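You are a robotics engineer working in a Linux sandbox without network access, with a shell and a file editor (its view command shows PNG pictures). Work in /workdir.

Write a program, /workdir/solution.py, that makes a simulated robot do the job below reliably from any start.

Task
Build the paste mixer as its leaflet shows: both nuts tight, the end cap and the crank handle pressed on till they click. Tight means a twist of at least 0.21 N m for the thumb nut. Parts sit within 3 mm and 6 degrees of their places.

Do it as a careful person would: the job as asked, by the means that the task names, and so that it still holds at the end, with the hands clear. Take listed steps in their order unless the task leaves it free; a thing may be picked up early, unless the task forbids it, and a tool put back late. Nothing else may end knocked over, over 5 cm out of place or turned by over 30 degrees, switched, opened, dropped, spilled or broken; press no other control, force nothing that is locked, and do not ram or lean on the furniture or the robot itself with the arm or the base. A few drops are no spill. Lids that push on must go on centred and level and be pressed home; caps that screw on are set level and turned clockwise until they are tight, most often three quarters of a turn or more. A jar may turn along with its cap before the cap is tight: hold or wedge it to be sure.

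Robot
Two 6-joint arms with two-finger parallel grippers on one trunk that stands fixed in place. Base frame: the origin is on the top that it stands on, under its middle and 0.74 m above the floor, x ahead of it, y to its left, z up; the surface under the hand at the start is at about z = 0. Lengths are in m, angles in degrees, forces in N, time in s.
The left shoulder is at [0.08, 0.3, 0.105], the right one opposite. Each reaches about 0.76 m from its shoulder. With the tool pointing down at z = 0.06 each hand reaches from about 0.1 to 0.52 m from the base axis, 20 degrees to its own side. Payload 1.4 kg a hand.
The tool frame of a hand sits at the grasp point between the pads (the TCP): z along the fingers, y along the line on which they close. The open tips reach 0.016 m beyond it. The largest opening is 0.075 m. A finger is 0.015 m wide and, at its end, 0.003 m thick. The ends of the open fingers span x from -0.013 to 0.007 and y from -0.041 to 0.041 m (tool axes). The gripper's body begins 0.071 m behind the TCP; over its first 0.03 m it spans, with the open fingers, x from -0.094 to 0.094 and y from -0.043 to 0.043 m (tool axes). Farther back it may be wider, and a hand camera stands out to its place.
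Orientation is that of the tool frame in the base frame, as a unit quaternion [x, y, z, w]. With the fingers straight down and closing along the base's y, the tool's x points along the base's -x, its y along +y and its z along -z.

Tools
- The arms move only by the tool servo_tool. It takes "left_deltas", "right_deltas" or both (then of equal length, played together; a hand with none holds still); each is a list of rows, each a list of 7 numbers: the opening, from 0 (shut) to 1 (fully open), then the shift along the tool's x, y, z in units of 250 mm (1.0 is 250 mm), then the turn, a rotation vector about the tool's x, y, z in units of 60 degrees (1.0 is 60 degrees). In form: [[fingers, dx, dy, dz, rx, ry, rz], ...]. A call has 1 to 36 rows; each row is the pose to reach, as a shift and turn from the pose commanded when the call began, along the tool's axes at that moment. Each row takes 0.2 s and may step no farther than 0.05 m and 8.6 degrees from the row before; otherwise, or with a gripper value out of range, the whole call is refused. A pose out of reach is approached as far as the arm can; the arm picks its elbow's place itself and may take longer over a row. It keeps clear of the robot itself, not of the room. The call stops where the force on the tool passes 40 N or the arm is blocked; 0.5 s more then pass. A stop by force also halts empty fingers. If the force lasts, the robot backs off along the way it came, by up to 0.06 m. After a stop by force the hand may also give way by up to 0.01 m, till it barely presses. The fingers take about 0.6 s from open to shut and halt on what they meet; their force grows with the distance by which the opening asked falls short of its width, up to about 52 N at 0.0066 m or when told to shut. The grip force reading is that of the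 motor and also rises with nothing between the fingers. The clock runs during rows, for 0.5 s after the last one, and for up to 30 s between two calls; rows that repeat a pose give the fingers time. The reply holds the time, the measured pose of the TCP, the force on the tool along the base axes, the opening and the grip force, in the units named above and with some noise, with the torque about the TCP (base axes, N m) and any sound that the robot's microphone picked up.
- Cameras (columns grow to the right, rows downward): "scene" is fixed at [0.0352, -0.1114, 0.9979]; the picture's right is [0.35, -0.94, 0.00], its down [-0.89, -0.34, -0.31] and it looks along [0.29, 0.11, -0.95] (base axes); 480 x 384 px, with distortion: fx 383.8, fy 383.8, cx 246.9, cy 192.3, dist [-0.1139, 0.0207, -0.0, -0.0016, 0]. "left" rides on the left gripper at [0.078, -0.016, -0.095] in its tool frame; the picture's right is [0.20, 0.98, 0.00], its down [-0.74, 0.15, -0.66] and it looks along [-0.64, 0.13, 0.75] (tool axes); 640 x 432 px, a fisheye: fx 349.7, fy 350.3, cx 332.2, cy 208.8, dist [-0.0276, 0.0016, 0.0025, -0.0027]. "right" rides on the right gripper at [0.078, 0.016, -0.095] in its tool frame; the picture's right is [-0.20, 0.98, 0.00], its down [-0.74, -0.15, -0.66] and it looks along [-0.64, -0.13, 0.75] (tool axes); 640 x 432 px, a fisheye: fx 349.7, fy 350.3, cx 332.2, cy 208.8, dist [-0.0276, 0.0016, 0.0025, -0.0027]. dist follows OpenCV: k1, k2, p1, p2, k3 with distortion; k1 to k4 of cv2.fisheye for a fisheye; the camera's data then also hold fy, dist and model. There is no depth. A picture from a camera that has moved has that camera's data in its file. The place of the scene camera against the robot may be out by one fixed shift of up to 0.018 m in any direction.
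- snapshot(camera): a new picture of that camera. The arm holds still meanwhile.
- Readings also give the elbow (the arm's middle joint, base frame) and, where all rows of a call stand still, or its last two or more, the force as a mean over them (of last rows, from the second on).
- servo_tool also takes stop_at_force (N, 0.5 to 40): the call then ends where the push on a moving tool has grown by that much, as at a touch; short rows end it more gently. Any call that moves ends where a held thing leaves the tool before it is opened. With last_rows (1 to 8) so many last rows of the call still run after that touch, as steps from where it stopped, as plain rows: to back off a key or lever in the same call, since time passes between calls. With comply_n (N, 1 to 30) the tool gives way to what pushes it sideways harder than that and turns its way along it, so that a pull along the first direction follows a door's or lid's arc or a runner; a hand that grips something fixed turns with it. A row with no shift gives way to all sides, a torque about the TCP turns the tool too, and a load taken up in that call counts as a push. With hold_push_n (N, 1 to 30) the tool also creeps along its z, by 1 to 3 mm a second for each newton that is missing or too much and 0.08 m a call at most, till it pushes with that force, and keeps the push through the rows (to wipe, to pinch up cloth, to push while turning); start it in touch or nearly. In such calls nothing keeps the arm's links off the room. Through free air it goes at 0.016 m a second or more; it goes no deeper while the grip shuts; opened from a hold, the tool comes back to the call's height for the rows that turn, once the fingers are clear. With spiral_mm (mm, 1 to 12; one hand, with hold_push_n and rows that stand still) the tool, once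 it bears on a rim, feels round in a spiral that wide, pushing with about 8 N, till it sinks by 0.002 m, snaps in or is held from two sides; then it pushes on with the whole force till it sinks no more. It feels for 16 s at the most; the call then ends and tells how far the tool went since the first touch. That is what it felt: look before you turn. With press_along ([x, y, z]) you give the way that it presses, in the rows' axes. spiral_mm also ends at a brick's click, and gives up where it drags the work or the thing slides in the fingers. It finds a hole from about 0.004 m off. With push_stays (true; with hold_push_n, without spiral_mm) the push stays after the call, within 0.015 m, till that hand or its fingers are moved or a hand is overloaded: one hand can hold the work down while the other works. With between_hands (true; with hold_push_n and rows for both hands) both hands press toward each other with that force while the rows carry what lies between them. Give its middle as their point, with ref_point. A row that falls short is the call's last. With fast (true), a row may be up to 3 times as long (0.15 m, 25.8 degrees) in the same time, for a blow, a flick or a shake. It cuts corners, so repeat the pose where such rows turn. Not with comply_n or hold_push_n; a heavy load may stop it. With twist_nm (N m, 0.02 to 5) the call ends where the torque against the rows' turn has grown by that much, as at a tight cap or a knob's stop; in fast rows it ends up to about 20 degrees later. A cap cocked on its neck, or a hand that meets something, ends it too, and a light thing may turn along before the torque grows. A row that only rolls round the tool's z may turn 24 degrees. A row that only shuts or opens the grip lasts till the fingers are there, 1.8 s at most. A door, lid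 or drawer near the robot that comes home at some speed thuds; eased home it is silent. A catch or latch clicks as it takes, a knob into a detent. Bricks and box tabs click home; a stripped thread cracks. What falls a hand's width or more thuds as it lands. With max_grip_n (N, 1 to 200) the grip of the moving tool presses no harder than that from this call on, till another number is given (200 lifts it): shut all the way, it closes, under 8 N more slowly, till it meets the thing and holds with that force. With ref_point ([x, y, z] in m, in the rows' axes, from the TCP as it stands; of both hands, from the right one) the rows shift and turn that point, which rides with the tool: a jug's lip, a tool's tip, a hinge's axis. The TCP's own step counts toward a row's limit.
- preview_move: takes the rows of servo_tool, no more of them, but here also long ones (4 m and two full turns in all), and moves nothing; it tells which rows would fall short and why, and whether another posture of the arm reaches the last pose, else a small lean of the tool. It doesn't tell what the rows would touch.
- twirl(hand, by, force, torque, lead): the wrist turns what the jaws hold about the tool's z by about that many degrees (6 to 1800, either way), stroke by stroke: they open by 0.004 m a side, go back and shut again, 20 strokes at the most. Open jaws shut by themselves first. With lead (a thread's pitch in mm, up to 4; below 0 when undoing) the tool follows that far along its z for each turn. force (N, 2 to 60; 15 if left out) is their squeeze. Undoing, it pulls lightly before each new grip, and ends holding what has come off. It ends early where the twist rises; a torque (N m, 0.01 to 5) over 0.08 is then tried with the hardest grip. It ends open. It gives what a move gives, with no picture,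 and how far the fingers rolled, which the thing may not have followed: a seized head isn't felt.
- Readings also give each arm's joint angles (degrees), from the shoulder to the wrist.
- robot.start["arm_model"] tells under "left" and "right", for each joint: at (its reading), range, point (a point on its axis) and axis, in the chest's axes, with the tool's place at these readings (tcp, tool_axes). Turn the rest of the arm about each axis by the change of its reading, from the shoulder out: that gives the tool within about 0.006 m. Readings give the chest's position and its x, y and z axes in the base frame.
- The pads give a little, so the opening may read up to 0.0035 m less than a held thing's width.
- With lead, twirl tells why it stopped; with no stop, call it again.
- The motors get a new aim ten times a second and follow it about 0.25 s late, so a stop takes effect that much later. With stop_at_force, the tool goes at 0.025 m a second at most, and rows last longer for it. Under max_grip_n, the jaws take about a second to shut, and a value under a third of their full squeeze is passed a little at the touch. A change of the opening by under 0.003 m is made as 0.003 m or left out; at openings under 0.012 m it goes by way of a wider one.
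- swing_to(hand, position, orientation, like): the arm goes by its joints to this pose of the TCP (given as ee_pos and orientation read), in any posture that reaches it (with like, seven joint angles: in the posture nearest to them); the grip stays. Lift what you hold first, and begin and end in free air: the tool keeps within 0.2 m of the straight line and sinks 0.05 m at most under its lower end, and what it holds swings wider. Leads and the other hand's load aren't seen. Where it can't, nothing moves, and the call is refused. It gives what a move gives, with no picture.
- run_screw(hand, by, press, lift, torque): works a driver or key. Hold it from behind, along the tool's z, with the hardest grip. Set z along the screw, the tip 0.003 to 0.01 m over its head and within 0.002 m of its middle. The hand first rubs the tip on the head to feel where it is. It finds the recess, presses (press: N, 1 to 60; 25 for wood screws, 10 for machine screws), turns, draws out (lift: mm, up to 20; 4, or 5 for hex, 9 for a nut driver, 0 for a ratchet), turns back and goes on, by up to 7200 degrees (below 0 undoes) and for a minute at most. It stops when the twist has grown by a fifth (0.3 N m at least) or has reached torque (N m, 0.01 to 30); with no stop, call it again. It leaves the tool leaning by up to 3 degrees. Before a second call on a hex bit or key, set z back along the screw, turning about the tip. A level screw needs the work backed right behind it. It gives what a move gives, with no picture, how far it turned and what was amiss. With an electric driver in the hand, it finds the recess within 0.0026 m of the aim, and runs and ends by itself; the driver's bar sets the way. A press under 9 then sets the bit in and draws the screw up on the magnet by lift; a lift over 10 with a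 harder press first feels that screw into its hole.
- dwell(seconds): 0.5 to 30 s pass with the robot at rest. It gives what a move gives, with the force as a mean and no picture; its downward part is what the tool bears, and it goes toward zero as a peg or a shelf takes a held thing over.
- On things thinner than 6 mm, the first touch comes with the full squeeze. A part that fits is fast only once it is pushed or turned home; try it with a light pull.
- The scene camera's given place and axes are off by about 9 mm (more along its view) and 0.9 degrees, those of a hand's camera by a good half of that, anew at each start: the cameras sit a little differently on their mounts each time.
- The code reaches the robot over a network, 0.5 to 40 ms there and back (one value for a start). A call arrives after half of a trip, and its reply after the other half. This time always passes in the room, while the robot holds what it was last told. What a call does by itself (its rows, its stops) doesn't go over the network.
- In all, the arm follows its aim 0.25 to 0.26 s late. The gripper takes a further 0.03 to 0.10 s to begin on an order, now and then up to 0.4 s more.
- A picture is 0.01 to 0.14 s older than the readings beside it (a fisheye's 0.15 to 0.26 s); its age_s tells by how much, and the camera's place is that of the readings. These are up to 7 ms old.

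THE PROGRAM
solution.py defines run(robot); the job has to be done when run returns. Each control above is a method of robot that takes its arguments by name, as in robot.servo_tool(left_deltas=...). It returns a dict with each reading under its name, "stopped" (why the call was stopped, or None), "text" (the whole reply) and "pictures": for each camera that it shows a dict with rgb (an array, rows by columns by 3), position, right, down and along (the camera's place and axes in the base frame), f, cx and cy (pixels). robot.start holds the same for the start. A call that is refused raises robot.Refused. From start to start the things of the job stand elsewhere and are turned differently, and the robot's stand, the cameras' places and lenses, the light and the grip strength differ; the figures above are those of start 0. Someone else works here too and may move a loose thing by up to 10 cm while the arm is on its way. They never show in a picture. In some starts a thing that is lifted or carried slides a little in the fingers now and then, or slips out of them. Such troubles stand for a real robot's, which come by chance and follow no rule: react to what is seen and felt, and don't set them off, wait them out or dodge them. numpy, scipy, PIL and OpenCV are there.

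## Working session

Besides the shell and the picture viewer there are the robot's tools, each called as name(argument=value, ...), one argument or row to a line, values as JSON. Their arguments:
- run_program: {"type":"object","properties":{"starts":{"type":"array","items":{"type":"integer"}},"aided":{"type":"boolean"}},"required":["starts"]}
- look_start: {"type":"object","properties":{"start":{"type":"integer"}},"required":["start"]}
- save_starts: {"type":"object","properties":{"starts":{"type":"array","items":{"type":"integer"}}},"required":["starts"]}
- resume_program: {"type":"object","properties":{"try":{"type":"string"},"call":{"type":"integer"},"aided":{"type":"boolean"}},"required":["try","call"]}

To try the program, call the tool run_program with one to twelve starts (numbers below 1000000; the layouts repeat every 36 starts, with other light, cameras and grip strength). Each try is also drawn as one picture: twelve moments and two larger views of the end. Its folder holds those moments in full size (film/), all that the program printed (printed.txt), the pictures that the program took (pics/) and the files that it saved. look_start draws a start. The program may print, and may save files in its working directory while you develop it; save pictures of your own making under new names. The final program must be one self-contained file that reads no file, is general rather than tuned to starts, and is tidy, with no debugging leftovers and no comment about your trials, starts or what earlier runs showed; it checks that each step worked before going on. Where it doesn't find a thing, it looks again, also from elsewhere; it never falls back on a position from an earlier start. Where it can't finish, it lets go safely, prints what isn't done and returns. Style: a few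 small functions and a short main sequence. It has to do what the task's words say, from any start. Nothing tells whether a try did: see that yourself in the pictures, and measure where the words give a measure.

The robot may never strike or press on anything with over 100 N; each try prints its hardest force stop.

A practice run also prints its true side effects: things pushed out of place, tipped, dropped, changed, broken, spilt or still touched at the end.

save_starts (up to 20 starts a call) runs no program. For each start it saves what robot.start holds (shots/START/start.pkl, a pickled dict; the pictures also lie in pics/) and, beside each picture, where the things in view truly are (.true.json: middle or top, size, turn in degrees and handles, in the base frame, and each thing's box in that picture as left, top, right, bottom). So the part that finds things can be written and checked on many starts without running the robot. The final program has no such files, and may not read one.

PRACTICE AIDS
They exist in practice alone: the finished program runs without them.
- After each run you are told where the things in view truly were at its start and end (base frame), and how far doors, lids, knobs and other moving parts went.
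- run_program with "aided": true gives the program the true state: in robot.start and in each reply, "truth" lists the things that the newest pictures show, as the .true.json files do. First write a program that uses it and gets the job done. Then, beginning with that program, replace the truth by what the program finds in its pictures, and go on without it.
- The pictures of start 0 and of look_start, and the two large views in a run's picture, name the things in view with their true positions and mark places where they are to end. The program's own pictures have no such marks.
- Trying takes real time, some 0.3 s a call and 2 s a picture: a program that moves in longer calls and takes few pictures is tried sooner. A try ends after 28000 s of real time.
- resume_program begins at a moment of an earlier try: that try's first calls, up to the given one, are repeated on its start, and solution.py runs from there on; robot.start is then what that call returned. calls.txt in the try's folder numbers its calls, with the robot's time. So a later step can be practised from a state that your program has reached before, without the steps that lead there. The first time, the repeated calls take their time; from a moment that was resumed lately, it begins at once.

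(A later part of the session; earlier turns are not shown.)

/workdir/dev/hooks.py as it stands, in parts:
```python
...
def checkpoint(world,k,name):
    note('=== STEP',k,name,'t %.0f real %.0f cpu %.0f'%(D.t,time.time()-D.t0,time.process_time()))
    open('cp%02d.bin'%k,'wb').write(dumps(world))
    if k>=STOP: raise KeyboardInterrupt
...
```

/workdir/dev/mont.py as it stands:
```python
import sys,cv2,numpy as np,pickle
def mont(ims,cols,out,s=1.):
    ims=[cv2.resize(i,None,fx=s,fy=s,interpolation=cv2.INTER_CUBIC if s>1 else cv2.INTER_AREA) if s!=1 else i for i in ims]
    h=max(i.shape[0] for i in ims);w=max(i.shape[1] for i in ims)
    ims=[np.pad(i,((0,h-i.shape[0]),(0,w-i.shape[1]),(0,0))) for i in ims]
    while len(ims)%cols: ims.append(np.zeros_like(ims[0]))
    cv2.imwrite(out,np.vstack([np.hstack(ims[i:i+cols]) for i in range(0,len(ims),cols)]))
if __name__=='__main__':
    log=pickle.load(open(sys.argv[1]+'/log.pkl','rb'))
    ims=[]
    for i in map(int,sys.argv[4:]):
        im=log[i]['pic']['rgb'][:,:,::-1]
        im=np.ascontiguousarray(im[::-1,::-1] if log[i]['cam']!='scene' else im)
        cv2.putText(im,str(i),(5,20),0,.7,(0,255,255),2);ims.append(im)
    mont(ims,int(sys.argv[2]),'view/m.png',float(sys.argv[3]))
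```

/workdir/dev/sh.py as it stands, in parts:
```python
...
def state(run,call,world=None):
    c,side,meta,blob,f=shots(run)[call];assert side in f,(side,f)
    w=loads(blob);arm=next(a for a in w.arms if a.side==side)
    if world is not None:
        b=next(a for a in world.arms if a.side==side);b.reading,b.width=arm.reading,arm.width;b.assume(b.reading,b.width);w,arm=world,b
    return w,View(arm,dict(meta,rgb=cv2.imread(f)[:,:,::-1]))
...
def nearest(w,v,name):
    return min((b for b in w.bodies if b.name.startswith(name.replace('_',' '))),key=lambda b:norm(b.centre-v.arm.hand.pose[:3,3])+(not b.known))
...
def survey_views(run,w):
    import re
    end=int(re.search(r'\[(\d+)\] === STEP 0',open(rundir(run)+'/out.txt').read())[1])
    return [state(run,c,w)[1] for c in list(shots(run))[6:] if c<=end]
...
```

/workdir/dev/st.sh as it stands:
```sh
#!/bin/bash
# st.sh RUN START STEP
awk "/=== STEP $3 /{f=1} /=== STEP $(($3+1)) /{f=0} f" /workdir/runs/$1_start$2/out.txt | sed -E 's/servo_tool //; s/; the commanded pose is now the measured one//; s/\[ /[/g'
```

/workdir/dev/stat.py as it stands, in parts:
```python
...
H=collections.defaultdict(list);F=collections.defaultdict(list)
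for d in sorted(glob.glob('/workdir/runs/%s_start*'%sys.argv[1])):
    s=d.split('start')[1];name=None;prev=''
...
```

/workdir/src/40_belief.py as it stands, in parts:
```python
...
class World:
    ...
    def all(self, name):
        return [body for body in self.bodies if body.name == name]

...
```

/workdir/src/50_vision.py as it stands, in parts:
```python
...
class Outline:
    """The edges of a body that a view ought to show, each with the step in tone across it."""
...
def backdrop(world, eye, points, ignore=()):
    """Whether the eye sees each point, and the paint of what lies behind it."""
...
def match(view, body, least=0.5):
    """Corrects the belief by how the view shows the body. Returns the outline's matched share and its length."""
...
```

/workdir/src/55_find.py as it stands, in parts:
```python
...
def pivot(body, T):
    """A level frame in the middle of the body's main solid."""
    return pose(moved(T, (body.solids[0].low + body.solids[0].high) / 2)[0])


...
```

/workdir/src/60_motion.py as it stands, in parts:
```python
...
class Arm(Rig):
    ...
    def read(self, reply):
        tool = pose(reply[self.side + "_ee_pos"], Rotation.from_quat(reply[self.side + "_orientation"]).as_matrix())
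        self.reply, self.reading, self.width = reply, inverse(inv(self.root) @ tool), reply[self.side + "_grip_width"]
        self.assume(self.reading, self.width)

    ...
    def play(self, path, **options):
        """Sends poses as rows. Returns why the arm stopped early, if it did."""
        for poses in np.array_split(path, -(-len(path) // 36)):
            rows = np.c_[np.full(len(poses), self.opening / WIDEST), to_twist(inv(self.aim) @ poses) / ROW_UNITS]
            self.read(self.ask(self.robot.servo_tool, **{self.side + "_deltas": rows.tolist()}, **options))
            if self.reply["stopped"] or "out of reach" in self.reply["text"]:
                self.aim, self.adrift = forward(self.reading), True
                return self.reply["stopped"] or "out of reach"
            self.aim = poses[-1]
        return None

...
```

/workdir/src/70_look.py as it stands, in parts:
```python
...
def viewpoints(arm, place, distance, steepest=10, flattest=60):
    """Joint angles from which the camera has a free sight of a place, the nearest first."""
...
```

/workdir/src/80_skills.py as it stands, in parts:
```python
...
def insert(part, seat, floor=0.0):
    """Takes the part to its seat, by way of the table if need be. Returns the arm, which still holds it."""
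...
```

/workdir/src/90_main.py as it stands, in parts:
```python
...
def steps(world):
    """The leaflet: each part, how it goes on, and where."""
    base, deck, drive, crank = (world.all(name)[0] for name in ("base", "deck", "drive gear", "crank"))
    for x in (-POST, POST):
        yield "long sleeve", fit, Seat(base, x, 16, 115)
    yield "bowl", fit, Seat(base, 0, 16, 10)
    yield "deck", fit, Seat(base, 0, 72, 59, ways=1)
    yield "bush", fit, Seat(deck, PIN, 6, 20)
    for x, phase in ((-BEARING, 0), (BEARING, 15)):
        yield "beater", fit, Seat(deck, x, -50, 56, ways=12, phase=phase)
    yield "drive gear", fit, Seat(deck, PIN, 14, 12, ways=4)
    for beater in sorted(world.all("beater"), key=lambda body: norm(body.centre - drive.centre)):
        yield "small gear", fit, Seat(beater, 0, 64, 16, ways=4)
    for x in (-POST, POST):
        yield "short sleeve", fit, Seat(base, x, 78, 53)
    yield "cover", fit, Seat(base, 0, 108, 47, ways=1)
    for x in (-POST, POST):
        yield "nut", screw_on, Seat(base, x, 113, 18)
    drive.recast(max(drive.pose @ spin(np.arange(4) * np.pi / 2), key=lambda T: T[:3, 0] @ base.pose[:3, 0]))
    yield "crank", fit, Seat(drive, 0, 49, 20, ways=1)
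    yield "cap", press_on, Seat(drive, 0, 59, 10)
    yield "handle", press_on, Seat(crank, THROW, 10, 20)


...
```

```bash
cd /workdir && cat > dev/sum.py <<'E'
"""sum.py RUNPREFIX : one-line-per-trouble summary"""
import sys,glob,re
for d in sorted(glob.glob('/workdir/runs/%s_start*'%sys.argv[1]),key=lambda d:int(d.split('start')[1])):
    try:L=open(d+'/out.txt').read().splitlines()
    except Exception: print(d,'no out');continue
    print('##',d.split('/')[-1],L[-1][:80]);step='';rubs={};stops=[];ev={}
    for l in L:
        if '=== STEP' in l: step=' '.join(l.split(' t ')[0].split()[3:])
        if ' rub ' in l: k=step.split()[0];rubs[k]=rubs.get(k,0)+1
        if ' plan ' in l and ' stop ' in l: stops.append(step)
        if 'Traceback' in l: print('  ',step,'|',l[-330:])
        elif 'SETBACK' in l or '!!' in l or 'LIMIT' in l:
            m=re.match(r'\[(\d+)\] (.*)',l)
            t=re.sub(r'[-\d.,\[\]]+ ?','',m[2].replace('servo_tool ','').replace('SETBACK ',''))[:60]
            ev.setdefault((step,t),[]).append(m[1])
    for (s,t),c in ev.items():print('  ',s,'|',t,'@'+','.join(c[:6]))
    print('   last',step,'| rubs',' '.join('%s:%d'%x for x in rubs.items()),'| relays',' '.join(s.split()[0] for s in stops))
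E
python3 dev/sum.py 024; cat dev/hooks.py
```

```text
## 024_start12 [1011] END t 1184 real 1827 cpu 68
   4 bush | !! None ('right hand out of reachapproached as far as the ar @306,309,310,311,312,313
   4 bush | the bush is not in the fingers @322,354,386,417
   15 crank | no grip reaches the crank @1010,1010,1010,1010,1010,1010
   last 15 crank | rubs 0:2 1:2 5:2 6:1 8:2 12:2 | relays 5
## 024_start13 [928] END t 1089 real 1426 cpu 46
   0 long sleeve | the long sleeve is nowhere to be seen @267
   0 long sleeve | the long sleeve does not go down @399,542,657,769,913
   last 0 long sleeve | rubs 0:206 | relays 0 0 0
## 024_start14 [1240] END t 1376 real 2808 cpu 61
   10 short sleeve | the short sleeve does not go down @666
   16 cap | !! None ('heard''snap') @1181
   17 handle | !! None ('heard''snap') @1234
   last 17 handle | rubs 0:1 4:1 10:43 15:63 | relays 5
## 024_start15 [912] END t 1023 real 1736 cpu 52
   14 nut | !! stopped in row (left hand): the held thing left the tool; @894,896
   15 crank | no grip reaches the crank @910,910,910,910,910,910
   last 15 crank | rubs 0:5 6:14 12:4 | relays 5
## 024_start16 [992] END t 1080 real 1618 cpu 61
   10 short sleeve | the short sleeve was not where it had been seen @578
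   11 short sleeve | the short sleeve cannot reach its place in this grip @638
   16 cap | the cap sits badly in the fingers @992
   16 cap | there is nowhere to put the cap @992,992,992,992,992,992
   last 16 cap | rubs 0:3 | relays 5 15
## 024_start17 [332] END t 396 real 528 cpu 64
   5 beater | no grip reaches the beater @331,331,331,331,331,331
   last 5 beater | rubs 3:2 | relays 
## 024_start18 [1089] END t 1203 real 1924 cpu 75
   16 cap | !! None ('heard''snap') @1004
   17 handle | !! None ('heard''snap') @1083
   last 17 handle | rubs 1:2 3:1 10:5 | relays 0 6 15 17
## 024_start19 [1188] END t 1301 real 2080 cpu 64
   1 long sleeve | !! None ('right hand out of reachapproached as far as the ar @197,198,199,200,201,202
   16 cap | the cap was not where it had been seen @1079
   16 cap | !! None ('heard''snap') @1130
   17 handle | !! None ('heard''snap') @1182
   last 17 handle | rubs 0:10 5:30 9:1 | relays 6 15 16
## 024_start20 [1133] END t 1227 real 2142 cpu 59
   16 cap | the cap was not where it had been seen @982
   16 cap | !! None ('heard''snap') @1036
   17 handle | !! None ('heard''snap') @1127
   last 17 handle | rubs 0:3 3:3 6:1 16:1 17:18 | relays 0 6
## 024_start21 [1220] END t 1400 real 2654 cpu 74
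   6 beater | the beater was not where it had been seen @481
   9 small gear | something is in the arm's way @602
   16 cap | the cap does not go down @1220
   16 cap | there is nowhere to put the cap @1220,1220,1220,1220,1220,1220
   last 16 cap | rubs 0:3 1:24 3:3 5:1 9:60 11:9 15:1 16:40 | relays 5 6 16
## 024_start22 [1348] END t 1506 real 2721 cpu 68
   5 beater | something is in the arm's way @339
   11 short sleeve | the short sleeve does not go down @699,821
   14 nut | !! stopped in row (right hand): the held thing left the tool @1140,1142
   16 cap | the cap was not where it had been seen @1241
   16 cap | !! None ('heard''snap') @1288
   17 handle | !! None ('heard''snap') @1342
   last 17 handle | rubs 1:5 6:5 9:8 11:80 15:3 | relays 11 15
## 024_start23 [1037] END t 1221 real 2207 cpu 92
   14 nut | the nut does not go down @895
   15 crank | no free way for the arm @1011,1011,1036,1036,1036
   15 crank | !! None ('right hand out of reachapproached as far as the ar @1013,1016,1019,1020,1021,1022
   15 crank | the crank is not in the fingers @1032
   last 15 crank | rubs 0:2 1:15 4:1 6:6 14:46 | relays 15 15 15 15 15 15


# ---- dev hooks
import pickle, time, base64, zlib, io, traceback
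np.set_printoptions(precision=1, suppress=True, linewidth=200, legacy='1.25')
class D: f=None; calls=0; t=0; shots=[]; world=None; truth={}; t0=time.time(); robot=None
def show(T): return to_twist(T)*np.r_[[1e3]*3,[1/DEG]*3]
def note(*a):
    if D.f is None: D.f=open('out.txt','w')
    print('[%d]'%D.calls,' '.join(' '.join(str(x) for x in a).split()),file=D.f,flush=True)
class Spy:
    def __init__(s,r): s.r=r; s.start=r.start; s.Refused=r.Refused
    def __getattr__(s,name):
        def call(**kw):
            o=getattr(s.r,name)(**kw); D.calls+=1; D.t=o.get('t',D.t)
            ex=[(k,v) for k,v in o.items() if 'reach' in k or 'sound' in k or 'heard' in k or 'micro' in k]
            if 'click' in o.get('text','') or 'thud' in o.get('text','') or 'crack' in o.get('text',''): ex=ex or o['text'][-200:]
            if o.get('stopped') or ex: note('  !!',name,str(o.get('stopped'))[:110],ex or '')
            if time.time()-D.t0>LIMIT: note('LIMIT'); raise KeyboardInterrupt
            if o.get('truth'): D.truth=o['truth']
            return o
        return call
class Pk(pickle.Pickler):
    def persistent_id(s,o):
        if isinstance(o,Spy): return 'robot'
        if isinstance(o,type) and globals().get(o.__name__) is o and o.__name__!='Rotation': return 'class '+o.__name__
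        if isinstance(o,View): return 'none'
        if isinstance(o,list):
            for k,v in SHAPES.items():
                if o is v: return 'shape '+k
class Upk(pickle.Unpickler):
    def persistent_load(s,p):
        return D.robot if p=='robot' else None if p=='none' else SHAPES[p[6:]] if p[:5]=='shape' else globals()[p[6:]]
_sinit=Solid.__init__
Solid.__getstate__=lambda s:s.args
_SC={}
def _sset(s,st):
    key=pickle.dumps(st)
    if key not in _SC: _sinit(s,*st[0],**st[1]); _SC[key]=vars(s)
    vars(s).update(_SC[key])
Solid.__setstate__=_sset
def dumps(w): b=io.BytesIO(); Pk(b).dump(w); return zlib.compress(b.getvalue(),1)
def loads(b):
    w=Upk(io.BytesIO(zlib.decompress(b))).load()
    for a in w.arms: vars(a).setdefault('blocked',[])
    for a in w.bodies: vars(a).setdefault('trusted',False)
    return w
def checkpoint(world,k,name):
    note('=== STEP',k,name,'t %.0f real %.0f cpu %.0f'%(D.t,time.time()-D.t0,time.process_time()))
    open('cp%02d.bin'%k,'wb').write(dumps(world))
    if k>=STOP: raise KeyboardInterrupt
def resume(world):
    if not RESUME: return -1
    w=loads(base64.b64decode(RESUME[1])); vars(world).update(vars(w)); world.world=world
    for f in world.frames:
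        f.world=world
        if f.parent is w: f.parent=world
    for a in world.arms:
        a.adrift=getattr(a,'adrift',False)
        if a.side+'_ee_pos' in D.robot.start: a.read(D.robot.start)
    D.calls=RESUME[2]
    return RESUME[0]
_vi=View.__init__
def _vinit(s,arm,picture):
    _vi(s,arm,picture); s.call=D.calls
    if D.robot: D.shots.append((D.calls,arm.side,{k:v for k,v in picture.items() if k!='rgb'},dumps(arm.world)))
View.__init__=_vinit
_run=run
def run(robot):
    D.robot=Spy(robot); D.t0=time.time()
    try: _run(D.robot)
    except KeyboardInterrupt: pass
    except Exception: note(traceback.format_exc()); raise
    finally:
        note('END t %.0f real %.0f cpu %.0f'%(D.t,time.time()-D.t0,time.process_time())); pickle.dump(D.shots,open('shots.pkl','wb')); pickle.dump(D.plays,open('plays.pkl','wb'))
NAMES={'mixer base':'base','mixer bowl':'bowl','gear deck':'deck','gear cover':'cover','crank arm':'crank','thumb nut':'nut','crank handle':'handle','end cap':'cap'}
def err(part):
    """belief minus truth, in the mixer base's axes"""
    if not D.truth: return ''
    base=part.world.all('base')[0]
    for t in D.truth:
        if t['name'] in('mixer base','base'): D.base=pose([*t['centre'][:2],0],turn(2,(t['yaw']%180-180)*DEG))
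    c=[t for t in D.truth if NAMES.get(t['name'],t['name'])==part.name]
    if not c or not hasattr(D,'base'): return '| -'
    me=moved(inv(base.pose),part.centre)[0];d=lambda t:me-moved(inv(D.base),np.array(t['centre']))[0]
    t=min(c,key=lambda t:norm(d(t)));R=(inv(base.pose)@part.pose)[:3,:3]
    s='| err %s tilt %.0f/%d'%(d(t)/MM,np.arccos(min(R[2,2],1))/DEG,t['tilt'])
    if part.name not in ROUND or part.name=='beater': s+=' dyaw %.0f'%(wrapped(heading(R[:,0])-t['yaw']*DEG+heading(D.base[:3,0]),np.pi/2)/DEG)
    return s
D.plays=[]
_play=Arm.play
def _p(s,path,**o):
    r=_play(s,path,**o);D.plays.append((D.calls,s.side,inverse(s.aim),s.reading,np.r_[s.reply[s.side+'_force'],s.reply[s.side+'_moment']],r,s.reply['text']));return r
Arm.play=_p
```

```bash
cd /workdir && dev/st.sh 024 14 2; dev/st.sh 024 18 2; cat dev/sh.py
```

```text
[213] === STEP 2 bowl t 250 real 352 cpu 27
[213] plan bowl left cost 0.5 2 tilt 17
[219] seen 0.83
[222] seen 0.73
[227] gripped bowl width 4.7 off [0.1 0.2 -1.1] | err [4.6 -5.4 -1.9] tilt 1/5
[230] held 1.00 [-0. 0. 0. -0. 0.2 0.1] w 4.7 mixer 1.00 | err [3.5 -5. 0.2] tilt 0/4
[234] held 1.00 [0.2 0. 0.1 -0. 0.1 -0.2] w 4.7 mixer 0.73 | err [-0.1 -4.9 -1.1] tilt 1/3
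[240] held 1.00 [0. 0. -0. -0. 0. -0.] w 4.7 mixer 0.71 | err [-0.4 -4.4 -1.2] tilt 0/4
[246] sunk [1.7 -0.9 0.2] twist 0 [2.3, 0.1, 4.1] | err [0.4 -3.8 -1.8] tilt 0/4
[250] FITTED bowl 0.67 [3.7 0.7 0.4 -0.4 0.8 2.2] | err [0.7 0. 0.4] tilt 1/0
[247] === STEP 2 bowl t 284 real 370 cpu 29
[247] plan bowl left cost 0.6 2 tilt 17
[253] seen 0.98
[256] seen 0.74
[263] gripped bowl width 4.6 off [-0.8 -0.2 -0.5] | err [5.7 -3.3 -2.4] tilt 1/6
[266] held 1.00 [0. -0. -0. 0. 0. -0.] w 4.6 mixer 0.73 | err [5.1 -2.6 -1.2] tilt 1/6
[270] held 1.00 [-0.1 0. 0.1 0. 0. 0. ] w 4.6 mixer 0.76 | err [5.3 1.9 -0.9] tilt 1/5
[275] held 1.00 [-0. 0. -0. -0. 0. -0.] w 4.6 mixer 0.89 | err [5.4 2.2 -1.8] tilt 1/5
[278] sunk [4.8 -2.7 0.7] twist 0 [-0.3, 0.0, 2.8] | err [4.5 1.7 -2.3] tilt 2/6
[282] jolt bowl 0.68 -> 0.88
[282] jolt bowl 0.88 -> 0.90
[282] FITTED bowl 0.90 [5.1 -1.3 0.5 -1.1 -1.8 0.2] | err [0.5 -0.3 0.5] tilt 2/0
"""sh.py RUN cols size  call[:name[:name..]] ...   (name '-' = whole picture; suffix ! = no fit)"""
import sys,pickle,glob,time,os;sys.path.insert(0,'/workdir/dev')
os.environ['OMP_NUM_THREADS']='1'
from mont import mont
for f in sorted(glob.glob('/workdir/src/*.py'))+['/workdir/dev/hooks.py']:exec(compile(open(f).read(),f,'exec'))
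np.set_printoptions(precision=2,suppress=True,linewidth=200,legacy='1.25')
note=print
def rundir(r): return r if r!='.' and os.path.isdir(r) else sorted(glob.glob('/workdir/runs/%s*'%r))[-1] if r!='.' else sorted(glob.glob('/workdir/runs/*'))[-1]
_S={}
def shots(run):
    run=rundir(run)
    if run not in _S:
        s=pickle.load(open(run+'/shots.pkl','rb'))
        fs=sorted((f for f in glob.glob(run+'/pics/*.png') if 'scene' not in f),key=lambda f:int(os.path.basename(f).split('_')[0]))[-len(s):]
        _S[run]={x[0]:(*x,f) for x,f in zip(s,fs)}
    return _S[run]
def state(run,call,world=None):
    c,side,meta,blob,f=shots(run)[call];assert side in f,(side,f)
    w=loads(blob);arm=next(a for a in w.arms if a.side==side)
    if world is not None:
        b=next(a for a in world.arms if a.side==side);b.reading,b.width=arm.reading,arm.width;b.assume(b.reading,b.width);w,arm=world,b
    return w,View(arm,dict(meta,rgb=cv2.imread(f)[:,:,::-1]))
def draw(view,body,size=300,fit=True,extra=None):
    o=Outline(view,body)
    if o.length<25:return np.zeros((size,size,3),np.uint8)
    sh=o.fit((body.doubt(view.arm.camera)+(0 if extra is None else np.diag(extra**2)))*(1 if fit else 1e-6))
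    px,_=o.placed(o.twist);c=(px.min(0)+px.max(0))/2;h=int(np.ptp(px,axis=0).max()*.6)+12;s=size/2/h
    im=cv2.getRectSubPix(np.uint8(255*np.clip(o.view.rgb/200,0,1)**.7),(2*h,2*h),tuple(map(float,c)))[:,:,::-1];im=cv2.resize(im,(size,size),interpolation=cv2.INTER_CUBIC)
    for u,g in zip(px,o.good):cv2.circle(im,tuple((((u-c)*s+size/2-.5)*16).astype(int)),14,(0,255,0) if g else (255,0,255),-1,cv2.LINE_AA,4)
    im=np.ascontiguousarray(im[::-1,::-1]);cv2.putText(im,'%s %.2f'%(body.name,sh),(3,14),0,.5,(0,255,255),1);return im
def nearest(w,v,name):
    return min((b for b in w.bodies if b.name.startswith(name.replace('_',' '))),key=lambda b:norm(b.centre-v.arm.hand.pose[:3,3])+(not b.known))
def whole(v,size):
    im=np.uint8(255*np.clip(v.rgb/200,0,1)**.7)[::-1,::-1,::-1];return np.ascontiguousarray(cv2.resize(im,(size*640//432,size),interpolation=cv2.INTER_AREA if size<432 else cv2.INTER_CUBIC))
def cp(run,k): return loads(open(rundir(run)+'/cp%02d.bin'%k,'rb').read())
def survey_views(run,w):
    import re
    end=int(re.search(r'\[(\d+)\] === STEP 0',open(rundir(run)+'/out.txt').read())[1])
    return [state(run,c,w)[1] for c in list(shots(run))[6:] if c<=end]
def plan_image(views,h=0):
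    p=top_view(views,h);rgb=np.exp((p+tone(GREY))@inv(OPPONENT).T)-12
    return np.ascontiguousarray(np.uint8(255*np.clip(rgb/200,0,1)**.7)[:,:,::-1])
def topx(p): return np.int32((np.atleast_2d(p)[:,1::-1]-[MAP_Y[0],MAP_X[0]])/CELL)
if __name__=='__main__':
    ims=[];size=int(sys.argv[3])
    for a in sys.argv[4:]:
        c,*names=a.split(':');w,v=state(sys.argv[1],int(c))
        for n in names or ['-']:
            im=whole(v,size) if n=='-' else draw(v,nearest(w,v,n.strip('!')),size,n[-1]!='!')
            cv2.putText(im,c,(3,size-6),0,.5,(0,255,255),1);ims.append(im)
    mont(ims,int(sys.argv[2]),'/workdir/view/m.png')
def overlay(w,v,names=None):
    im=whole(v,432)
    for b in w.bodies:
        if b.known and (b.fitted or b is v.arm.load if names is None else b.name in names):
            o=Outline(v,b)
            if o.length:
                for u in o.placed(np.zeros(6))[0]:cv2.circle(im,(int(639.5-u[0]),int(431.5-u[1])),0 if b.name!='base' else 1,(0,255,0),-1)
    return im
```

```bash
cd /workdir && sed -i 's/yield "bowl", fit,/yield "bowl", fit_bowl,/; s/yield "crank", fit,/yield "crank", fit_crank,/' src/90_main.py; for s in 16 19 20 22; do dev/st.sh 024 $s 16 | head -14 | cut -c1-170; grep "locate cap" runs/024_start$s/out.txt; done; dev/st.sh 024 21 16 | grep -v rub | cut -c1-170
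```

```text
[973] === STEP 16 cap t 1058 real 1594 cpu 59
[973] plan cap right cost 4.6 2 tilt 45
[977] seen 0.45
[980] seen 0.32
[985] gripped cap width 16.9 off [-0.8 0.1 -0.5] | -
[988] held 0.31 [0. 0. -0. 0. -0. -0.] w 16.9 mixer 1.00 | -
[992] held 0.21 [-0. 0. 0. -0. -0. -0.] w 16.9 mixer 0.94 | -
[992] SETBACK the cap sits badly in the fingers
[992] SETBACK there is nowhere to put the cap
[992] SETBACK there is nowhere to put the cap
[992] SETBACK there is nowhere to put the cap
[992] SETBACK there is nowhere to put the cap
[992] SETBACK there is nowhere to put the cap
[992] SETBACK there is nowhere to put the cap
[115] locate cap [0.49, 0.53, 0.52, 0.82, 0.63, 0.53, 0.5, 0.59, 0.59, 0.81, 0.67, 0.55]
[1033] === STEP 16 cap t 1131 real 1823 cpu 56
[1033] plan cap left cost 8.1 stop 10 tilt 80
[1038] seen 0.78
[1041] seen 0.76
[1049] gripped cap width 16.9 off [-1. -1.5 -3.5] | -
[1052] jolt cap 0.72 -> 0.92
[1052] held 0.92 [-1.4 0.1 2. -0. -3.1 0.2] w 16.9 mixer 0.65 | -
[1064] plan cap left cost 3.7 2 tilt 55
[1069] seen 0.36
[1079] locate cap [0.57, 0.53, 0.58, 0.62, 0.44, 0.6, 0.54, 0.51, 0.48, 0.65, 0.41, 0.61, 1.0]
[1079] SETBACK the cap was not where it had been seen
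[1079] plan cap left cost 1.8 2 tilt 30
[1083] seen 1.00
[1086] seen 1.00
[115] locate cap [0.85, 0.81, 0.76, 0.73, 0.79, 0.76, 0.86, 0.83, 0.77, 0.75, 0.78, 0.78]
[1079] locate cap [0.57, 0.53, 0.58, 0.62, 0.44, 0.6, 0.54, 0.51, 0.48, 0.65, 0.41, 0.61, 1.0]
[968] === STEP 16 cap t 1061 real 1699 cpu 53
[968] plan cap left cost 3.8 2 tilt 55
[972] seen 0.39
[982] locate cap [0.58, 0.47, 0.56, 0.53, 0.53, 0.54, 0.54, 0.48, 0.52, 0.54, 0.54, 0.53, 1.0]
[982] SETBACK the cap was not where it had been seen
[982] plan cap left cost 2.8 2 tilt 40
[986] seen 1.00
[989] seen 1.00
[999] gripped cap width 16.9 off [-1.8 1.1 -1.4] | -
[1002] held 0.97 [0.2 -0. -0.8 -0.2 -1.1 0.2] w 16.9 mixer 1.00 | -
[1006] held 0.71 [0.1 0.1 -0.1 0.2 0.1 -0.2] w 16.9 mixer 0.60 | -
[1006] jolt drive gear 0.52 -> 0.85
[1006] parent 0.85 [62.2 0.2 13.8 -0.7 1.6 0.8] | err [0.6 1.1 -0.1] tilt 2/2 dyaw 1
[1011] held 0.70 [0. 0. -0. 0.1 0.1 -0.1] w 16.9 mixer 0.36 | -
[115] locate cap [0.73, 0.82, 0.8, 0.7, 0.74, 0.75, 0.71, 0.81, 0.74, 0.7, 0.77, 0.69]
[982] locate cap [0.58, 0.47, 0.56, 0.53, 0.53, 0.54, 0.54, 0.48, 0.52, 0.54, 0.54, 0.53, 1.0]
[1226] === STEP 16 cap t 1379 real 2489 cpu 62
[1226] plan cap right cost 1.6 2 tilt 20
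[1231] seen 0.00
[1241] locate cap [0.51, 0.55, 0.65, 0.64, 0.4, 0.5, 0.55, 0.58, 0.68, 0.7, 0.47, 0.58, 0.96]
[1241] SETBACK the cap was not where it had been seen
[1241] plan cap right cost 1.8 2 tilt 30
[1245] seen 1.00
[1248] seen 1.00
[1254] gripped cap width 16.8 off [-0.6 -0. -0.8] | -
[1257] held 0.64 [-0.5 -0.2 -0.5 0. -0. -0. ] w 16.8 mixer 1.00 | -
[1261] held 0.83 [-0.1 0. -0.1 -0.1 -0.5 0.1] w 16.8 mixer 0.90 | -
[1261] parent 0.53 [60.6 0.2 13.9 -0.2 0.6 -0. ] | err [0. 1.2 0.8] tilt 1/1 dyaw 3
[1265] held 0.83 [0. 0. 0. 0.1 -0.3 -0.1] w 16.8 mixer 0.84 | -
[1265] parent 0.52 [60.3 0.2 13.9 -0.3 0.6 -0.1] | err [-0.2 1.2 0.8] tilt 1/1 dyaw 3
[105] locate cap [0.66, 0.6, 0.55, 0.47, 0.74, 0.49, 0.62, 0.65, 0.61, 0.67, 0.76, 0.6, 1.0]
[1241] locate cap [0.51, 0.55, 0.65, 0.64, 0.4, 0.5, 0.55, 0.58, 0.68, 0.7, 0.47, 0.58, 0.96]
[1097] === STEP 16 cap t 1265 real 2225 cpu 63
[1097] plan cap left cost 16.1 stop 12 tilt 80
[1101] seen 0.42
[1104] seen 0.40
[1112] gripped cap width 16.8 off [0.6 -1. -2.2] | -
[1115] held 0.42 [0. 0. 0. -0. 0.1 -0. ] w 16.8 mixer 0.91 | -
[1126] plan cap right cost 3.7 2 tilt 45
[1131] seen 0.52
[1134] seen 0.40
[1139] gripped cap width 16.8 off [-1.4 -0.6 -1.6] | -
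[1142] held 0.37 [-0. -0. -0. 0. 0. 0.] w 16.8 mixer 0.84 | -
[1146] held 0.33 [0. 0. -0.1 0. 0. 0. ] w 16.8 mixer 0.67 | -
[1146] jolt drive gear 0.79 -> 0.94
[1146] jolt drive gear 0.94 -> 0.94
[1146] parent 0.94 [60.7 -0.4 13.8 -0.5 0.2 -0.6] | err [-1.1 0.4 -0.3] tilt 1/3 dyaw -1
[1151] held 0.34 [0. 0. -0. 0. 0. 0.] w 16.8 mixer 0.93 | -
[1151] parent 0.75 [60.7 -0.4 13.8 -0.6 0.2 -0.8] | err [-1.1 0.5 -0.3] tilt 1/2 dyaw -1
[1159] sunk [3.4 2. 14.4] twist 0 [-0.8, 3.0, 4.5] | -
[1172] held 0.38 [0. 0. -0. 0. 0. 0.] w 16.8 mixer 0.63 | -
[1176] sunk [1.7 2.2 14.5] twist 0 [0.0, 1.6, 3.5] | -
[1189] held 0.42 [0. 0. -0. 0. 0. 0.] w 16.8 mixer 0.63 | -
[1191] sunk [1.9 2.2 14.5] twist 0 [-0.5, 3.8, 2.3] | -
[1204] held 0.42 [0. 0. -0. 0. 0. 0.] w 16.8 mixer 0.64 | -
[1210] sunk [1.7 3.1 14.1] twist 0 [-0.9, -2.3, 0.1] | -
[1220] SETBACK the cap does not go down
[1220] SETBACK there is nowhere to put the cap
[1220] SETBACK there is nowhere to put the cap
[1220] SETBACK there is nowhere to put the cap
[1220] SETBACK there is nowhere to put the cap
[1220] SETBACK there is nowhere to put the cap
[1220] SETBACK there is nowhere to put the cap
[1220] SETBACK there is nowhere to put the cap
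[1220] SETBACK there is nowhere to put the cap
[1220] SETBACK there is nowhere to put the cap
[1220] SETBACK there is nowhere to put the cap
[1220] SETBACK there is nowhere to put the cap
[1220] END t 1400 real 2654 cpu 74
```

```bash
cd /workdir && cat dev/mv.py dev/sv.py; ls runs/024_start16 | head -30; ls shots | head -50
```

```text
"""mv.py RUN cols size  start:call[:name[!]] ...  (nearest shot at or before the call)"""
import sys;sys.path.insert(0,'/workdir/dev')
from sh import *
ims=[];size=int(sys.argv[3])
for a in sys.argv[4:]:
    s,c,*names=a.split(':');r='/workdir/runs/%s_start%s'%(sys.argv[1],s);c=max(k for k in shots(r) if k<=int(c));w,v=state(r,c)
    for n in names or ['-']:
        if n=='-': im=whole(v,size)
        elif n=='o': im=cv2.resize(overlay(w,v),(size*640//432,size),interpolation=cv2.INTER_AREA)
        elif n=='c': im=np.ascontiguousarray(cv2.resize(whole(v,432)[132:,160:460],(size,size),interpolation=cv2.INTER_CUBIC))
        else: im=draw(v,nearest(w,v,n.strip('!')),size,n[-1]!='!')
        cv2.putText(im,'%s:%d'%(s,c),(3,size-6),0,.5,(0,255,255),1);ims.append(im)
mont(ims,int(sys.argv[2]),'/workdir/view/m.png')
"""offline surveys: load(key) -> world (fingers calibrated only), views, truth"""
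import sys,json;sys.path.insert(0,'/workdir/dev')
from sh import *
import sh
KEYS=['023_start%d'%s for s in (0,1,3,6,7,8,9)]+['006_start%d'%s for s in (5,10,11,13,18,23)]
def truth_of(s):
    T={}
    def add(t):T[(t['name'],*np.round(t['centre'][:2],2))]=dict(t,name=NAMES.get(t['name'],t['name']))
    for f in glob.glob('/workdir/shots/%d/pics/*.true.json'%s):
        j=json.load(open(f))
        for t in (j if isinstance(j,list) else j.get('things',j.get('truth'))):add(t)
    if os.path.exists('/workdir/runs/006_start%d'%s):
        for l in pickle.load(open('/workdir/runs/006_start%d/log.pkl'%s,'rb')):
            for t in l['truth'] or []:add(t)
    return list(T.values())
def load(key):
    run='/workdir/runs/'+key;s=int(key.split('start')[1]);w=World()
    class R: start=pickle.load(open('/workdir/shots/0/start.pkl','rb'))
    A={k:Arm(w,R,k) for k in('left','right')}
    for n in SHAPES:
        for k in range(1+(n in PAIRS)):Body(w,n,SHAPES[n])
    def view(side,reading,width,pic):
        a=A[side];a.reading,a.width=reading,width;a.assume(reading,width);return View(a,pic)
    if key[:3]=='006':
        L=[(l['tag'],l['cam'],inverse(inv(A[l['cam']].root)@l['T']),l['o'][l['cam']+'_grip_width'],l['pic']) for l in pickle.load(open(run+'/log.pkl','rb')) if l['tag'] in('finger','survey')]
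    else:
        import re
        m=re.search(r'\[(\d+)\] === STEP 0',open(run+'/out.txt').read());end=int(m[1]) if m else 1e9;L=[]
        for k,(c,side,meta,blob,f) in enumerate(shots(run).values()):
            if c<=end:
                a=next(a for a in loads(blob).arms if a.side==side);L.append(('finger' if k<6 else 'survey',side,a.reading,a.width,dict(meta,rgb=cv2.imread(f)[:,:,::-1])))
    for l in L:
        if l[0]=='finger':
            v=view(*l[1:]);[match(v,f) for f in v.arm.fingers]
    V=[view(*l[1:]) for l in L if l[0]=='survey' and not (l[1]=='left' and l[2][0]>45*DEG)]
    return w,V,truth_of(s%36)
def report(w,truth,quiet=True):
    D.truth=truth;out=[]
    for b in w.bodies:
        if b.name in SHAPES and b.name not in('stand','leaflet','base'):
            c=[t for t in truth if t['name']==b.name]
            if not b.known: out.append('MISSING '+b.name);continue
            if len(c)<len(w.all(b.name)):continue
            e=err(b);v=np.array(e.split('[')[1].split(']')[0].split(),float)
            if norm(v)>3.5 or not quiet: out.append('%s %s'%(b.name,e))
    return out
def analyse(key,parts=True):
    w,V,T=load(key);calls=[V,[],[]]
    sh.sweep=lambda arm,earlier=():calls.pop(0)
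    sh.sight_fingers=lambda arm:None
    keep=sh.locate
    if not parts:sh.locate=lambda b,v:keep(b,v) if b.name in('deck','cover','stand') else None
    survey(w);sh.locate=keep;return w,V,T
if __name__=='__main__':
    for key in [k for k in KEYS if len(sys.argv)<2 or k.split('start')[1] in sys.argv[1:]]:
        log=[];sh.note=lambda *a:log.append(a);t=time.time();w,V,T=analyse(key)
        print(key,'%.0fs'%(time.time()-t),[(a[1],max(a[2],default=0),len(a[2])) for a in log if a[0]=='locate' and max(a[2],default=0)<(.66 if a[1] in ("bowl","small gear") else .8)],report(w,T),flush=True)
calls.txt
cp00.bin
cp01.bin
cp02.bin
cp03.bin
cp04.bin
cp05.bin
cp06.bin
cp07.bin
cp08.bin
cp09.bin
cp10.bin
cp11.bin
cp12.bin
cp13.bin
cp14.bin
cp15.bin
cp16.bin
film
film.png
out.txt
pics
plays.pkl
printed.txt
shots.pkl
solution.py
0
1
10
11
12
13
14
15
16
17
18
19
2
20
21
22
23
3
4
5
6
7
8
9
```

```bash
cd /workdir && grep "locate long" runs/024_start13/out.txt; dev/st.sh 024 13 0 | grep -v " rub " | cut -c1-150 | head -60
```

```text
[115] locate long sleeve [0.23, 0.31, 0.0, 0.0, 0.0, 0.22, 0.25, 0.34, 0.0, 0.0, 0.0, 0.17, 1.0]
[115] locate long sleeve [0.23, 0.31, 0.0, 0.0, 0.0, 0.22, 0.24, 0.34, 0.0, 0.0, 0.0, 0.19, 0.66, 0.49, 0.0, 0.0, 0.0, 0.51, 0.66, 0.46, 0.0, 0.0, 0.0, 0.48, 0.98]
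[174] locate long sleeve [0.0, 0.0, 0.0, 0.0, 0.0, 0.0, 0.0, 0.0, 0.0, 0.0, 0.0, 0.0, 0.0, 0.0, 0.0, 0.0, 0.0, 0.0, 0.0, 0.0, 0.0, 0.0, 0.0, 0.0, 0.0, 0.32, 0.0]
[267] locate long sleeve [0.0, 0.0, 0.0, 0.0, 0.0, 0.0, 0.0, 0.0, 0.0, 0.0, 0.0, 0.0, 0.0, 0.0, 0.0, 0.0, 0.0, 0.0, 0.0, 0.0, 0.0, 0.0, 0.0, 0.0, 0.0, 0.0, 0.0, 0.0, 0.0, 0.0, 0.0, 0.0, 0.0, 0.0, 0.0, 0.0, 0.0, 0.0, 0.0, 0.0, 0.0, 0.0, 0.0, 0.0, 0.0, 0.0, 0.0, 0.0, 0.0, 0.0]
[115] === STEP 0 long sleeve t 140 real 231 cpu 29
[115] plan long sleeve left cost 2.0 2 tilt 20
[119] seen 0.85
[122] seen 0.79
[127] gripped long sleeve width 19.0 off [0.8 0.6 -1.9] | err [-0.1 -0.6 -0.5] tilt 0/0
[130] held 0.79 [0.2 0. -0.5 -0.2 -0.6 -0.1] w 19.0 mixer 0.94 | err [-0.1 -0.3 -0. ] tilt 0/0
[135] held 0.73 [0.2 0.1 -0.1 -0. 0.1 -0. ] w 19.0 mixer 0.93 | err [0.4 0.7 -1. ] tilt 0/1
[139] held 0.72 [0.2 -0. -0.2 -0. -0. 0. ] w 19.0 mixer 0.88 | err [-0. 0.2 -0.1] tilt 0/0
[159] sunk [-0.9 -0.3 -0.6] twist 0 [-0.3, 0.7, 4.2] | err [-0. 0.7 -0.6] tilt 0/1
[163] FITTED long sleeve 0.00 [-0.8 -0.2 -0.2 -0.3 0.3 0.2] | err [0.1 -0.3 -0.2] tilt 0/0
[174] locate long sleeve [0.0, 0.0, 0.0, 0.0, 0.0, 0.0, 0.0, 0.0, 0.0, 0.0, 0.0, 0.0, 0.0, 0.0, 0.0, 0.0, 0.0, 0.0, 0.0, 0.0, 0.0, 0.0, 0.0, 0.0, 0.0,
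[267] locate long sleeve [0.0, 0.0, 0.0, 0.0, 0.0, 0.0, 0.0, 0.0, 0.0, 0.0, 0.0, 0.0, 0.0, 0.0, 0.0, 0.0, 0.0, 0.0, 0.0, 0.0, 0.0, 0.0, 0.0, 0.0, 0.0,
[267] SETBACK the long sleeve is nowhere to be seen
[267] plan long sleeve right cost 5.0 stop 3 tilt 30
[271] seen 0.84
[274] seen 0.92
[280] gripped long sleeve width 19.0 off [-0.7 0.2 -0.8] | err [-1.3 1.4 -1.1] tilt 0/0
[283] held 0.80 [-0.3 -0.3 -0.6 -0.1 1.2 0. ] w 19.0 mixer 0.67 | err [-0.6 1.5 -0.5] tilt 1/0
[296] plan long sleeve left cost 1.8 2 tilt 40
[302] seen 0.82
[305] seen 0.89
[311] gripped long sleeve width 19.0 off [-0.4 -0.5 -0.6] | err [-0.9 -0.7 -2.1] tilt 0/0
[314] held 0.71 [-1.4 0.1 -0.2 -0.1 -1.8 0.3] w 19.0 mixer 1.00 | err [1.1 -0.6 -0.8] tilt 1/1
[318] jolt long sleeve 0.70 -> 0.95
[318] held 0.95 [-0.8 -0. -1.4 0.2 3.4 -0.6] w 19.0 mixer 1.00 | err [-0.5 -0.1 0.7] tilt 4/2
[324] held 0.97 [0. -0. 0. -0.1 -0.1 -0.2] w 19.0 mixer 1.00 | err [-0.4 -0.8 -0.1] tilt 0/2
[339] sunk [-0.8 0.2 56.5] twist 0 [0.4, -1.2, 5.9] | err [-0.7 -0.7 0.5] tilt 0/2
[352] held 0.78 [1.1 -0. 0.9 -0. 1.2 -0.3] w 19.0 mixer 0.88 | err [-0.3 -0.3 -0.2] tilt 1/1
[354] sunk [0.2 -0.5 56.1] twist 0 [4.8, 0.4, 6.2] | err [0.4 -0.2 0.1] tilt 0/2
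[367] held 0.69 [-0.7 0.1 -0.4 -0.3 -0.1 -0.1] w 19.0 mixer 1.00 | err [0.5 0.1 0.2] tilt 0/2
[370] sunk [0.1 0.4 56.5] twist 0 [1.5, 0.0, 5.3] | err [-0.3 0.3 0.5] tilt 0/2
[383] held 0.68 [1.1 -0. 0.9 -0.2 1.1 -0.4] w 19.0 mixer 1.00 | err [0.1 -0.3 -0.3] tilt 1/2
[386] sunk [0.3 -0.1 58.1] twist 0 [0.1, -0.1, 6.1] | err [0.2 -0. -0.9] tilt 1/2
[389] sunk [0.3 0.3 55.1] twist 0 [-1.4, 0.1, 4.3] | err [-0. 0.2 -0.9] tilt 1/2
[399] SETBACK the long sleeve does not go down
[412] plan long sleeve right cost 4.0 stop 3 tilt 10
[418] seen 0.88
[421] seen 0.86
[429] gripped long sleeve width 19.0 off [-2.1 1.5 -0.1] | err [1. 0.6 -0. ] tilt 0/1
[432] held 0.82 [0. -0. 0. 0.8 -0.3 -0. ] w 19.0 mixer 0.90 | err [0.9 0.4 0.1] tilt 1/1
[444] plan long sleeve left cost 2.0 2 tilt 30
[450] seen 0.85
[453] seen 0.92
[460] gripped long sleeve width 19.0 off [0.8 -0.1 -0.4] | err [1.2 -1.1 0.1] tilt 0/0
[463] held 0.87 [-0. 0.1 0.2 0.1 0.2 -0.1] w 19.0 mixer 1.00 | err [0.9 -0.8 0.1] tilt 1/1
[467] held 0.83 [-0. 0. -0. -0. -0. -0.1] w 19.0 mixer 0.77 | err [-0.4 0.7 0.6] tilt 0/0
[473] held 0.83 [-0. 0. -0. -0. -0. -0.1] w 19.0 mixer 0.78 | err [-0.7 0.6 0.5] tilt 0/0
[485] sunk [-0.2 0.7 56.4] twist 0 [-0.2, 1.5, 5.4] | err [-0.2 0.4 0.4] tilt 0/1
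[498] held 0.68 [-0.1 0. 0. -0.1 -0.7 -0. ] w 19.0 mixer 0.76 | err [-0.4 0.3 0.5] tilt 1/0
[500] sunk [0.6 1.3 56.2] twist 0 [0.2, 1.1, 5.4] | err [0.2 1.1 0.3] tilt 1/0
[513] held 0.69 [-0.1 0. 0.1 -0. 0.1 -0.1] w 19.0 mixer 0.70 | err [0.5 0.6 0.3] tilt 0/0
[517] sunk [0.5 1.5 56.1] twist 0 [0.5, 1.9, 5.7] | err [0.2 1.3 0.1] tilt 0/0
[530] held 0.70 [-0.1 0. 0.1 -0. -0.1 -0.1] w 19.0 mixer 0.75 | err [-0.2 0.8 0.2] tilt 0/0
[532] sunk [-0.4 1.5 56.2] twist 0 [0.5, 0.8, 5.5] | err [-0.8 1. 0.3] tilt 1/0
[542] SETBACK the long sleeve does not go down
[555] plan long sleeve left cost 2.0 2 tilt 30
[559] seen 0.84
[562] seen 0.90
[568] gripped long sleeve width 19.0 off [0.3 -0.2 -0.6] | err [1. -1.3 0. ] tilt 0/0
[571] held 0.79 [-0.2 0.2 0. -0.1 0.2 0. ] w 19.0 mixer 1.00 | err [0.8 -1. 0. ] tilt 1/1
```

```bash
cd /workdir && sed -n 158,166p runs/024_start13/calls.txt | cut -c1-120; python3 dev/mv.py 024 2 432 13:163:o 13:163:long_sleeve; cat > /tmp/a.py <<'E'
import sys;sys.path.insert(0,'/workdir/dev')
from sh import *
w,v=state('/workdir/runs/024_start13',163);b=nearest(w,v,'long');print(Outline(v,b).length,b.centre,w.all('leaflet')[0].centre)
for arm in w.arms:
  for d in(.2,.24,.3):
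    q,e=viewpoints(arm,pivot(b,b.pose)[:3,3],d);print(arm.side,len(q),sum(backdrop(w,x,pivot(b,b.pose)[None,:3,3],(arm.hand,*arm.fingers,b))[0][0] for x in e))
E
python3 /tmp/a.py
```

```text
158 209.9 s servo_tool
159 210.8 s servo_tool
160 211.6 s servo_tool
161 213.1 s servo_tool
162 214.1 s dwell
163 214.1 s snapshot
164 215.8 s servo_tool
165 219.8 s servo_tool
166 222.8 s servo_tool
212.75190363311566 [0.36 0.33 0.04] [0.65 0.19 0.13]
left 93 0
left 149 0
left 150 0
right 31 4
right 60 4
right 76 1
```

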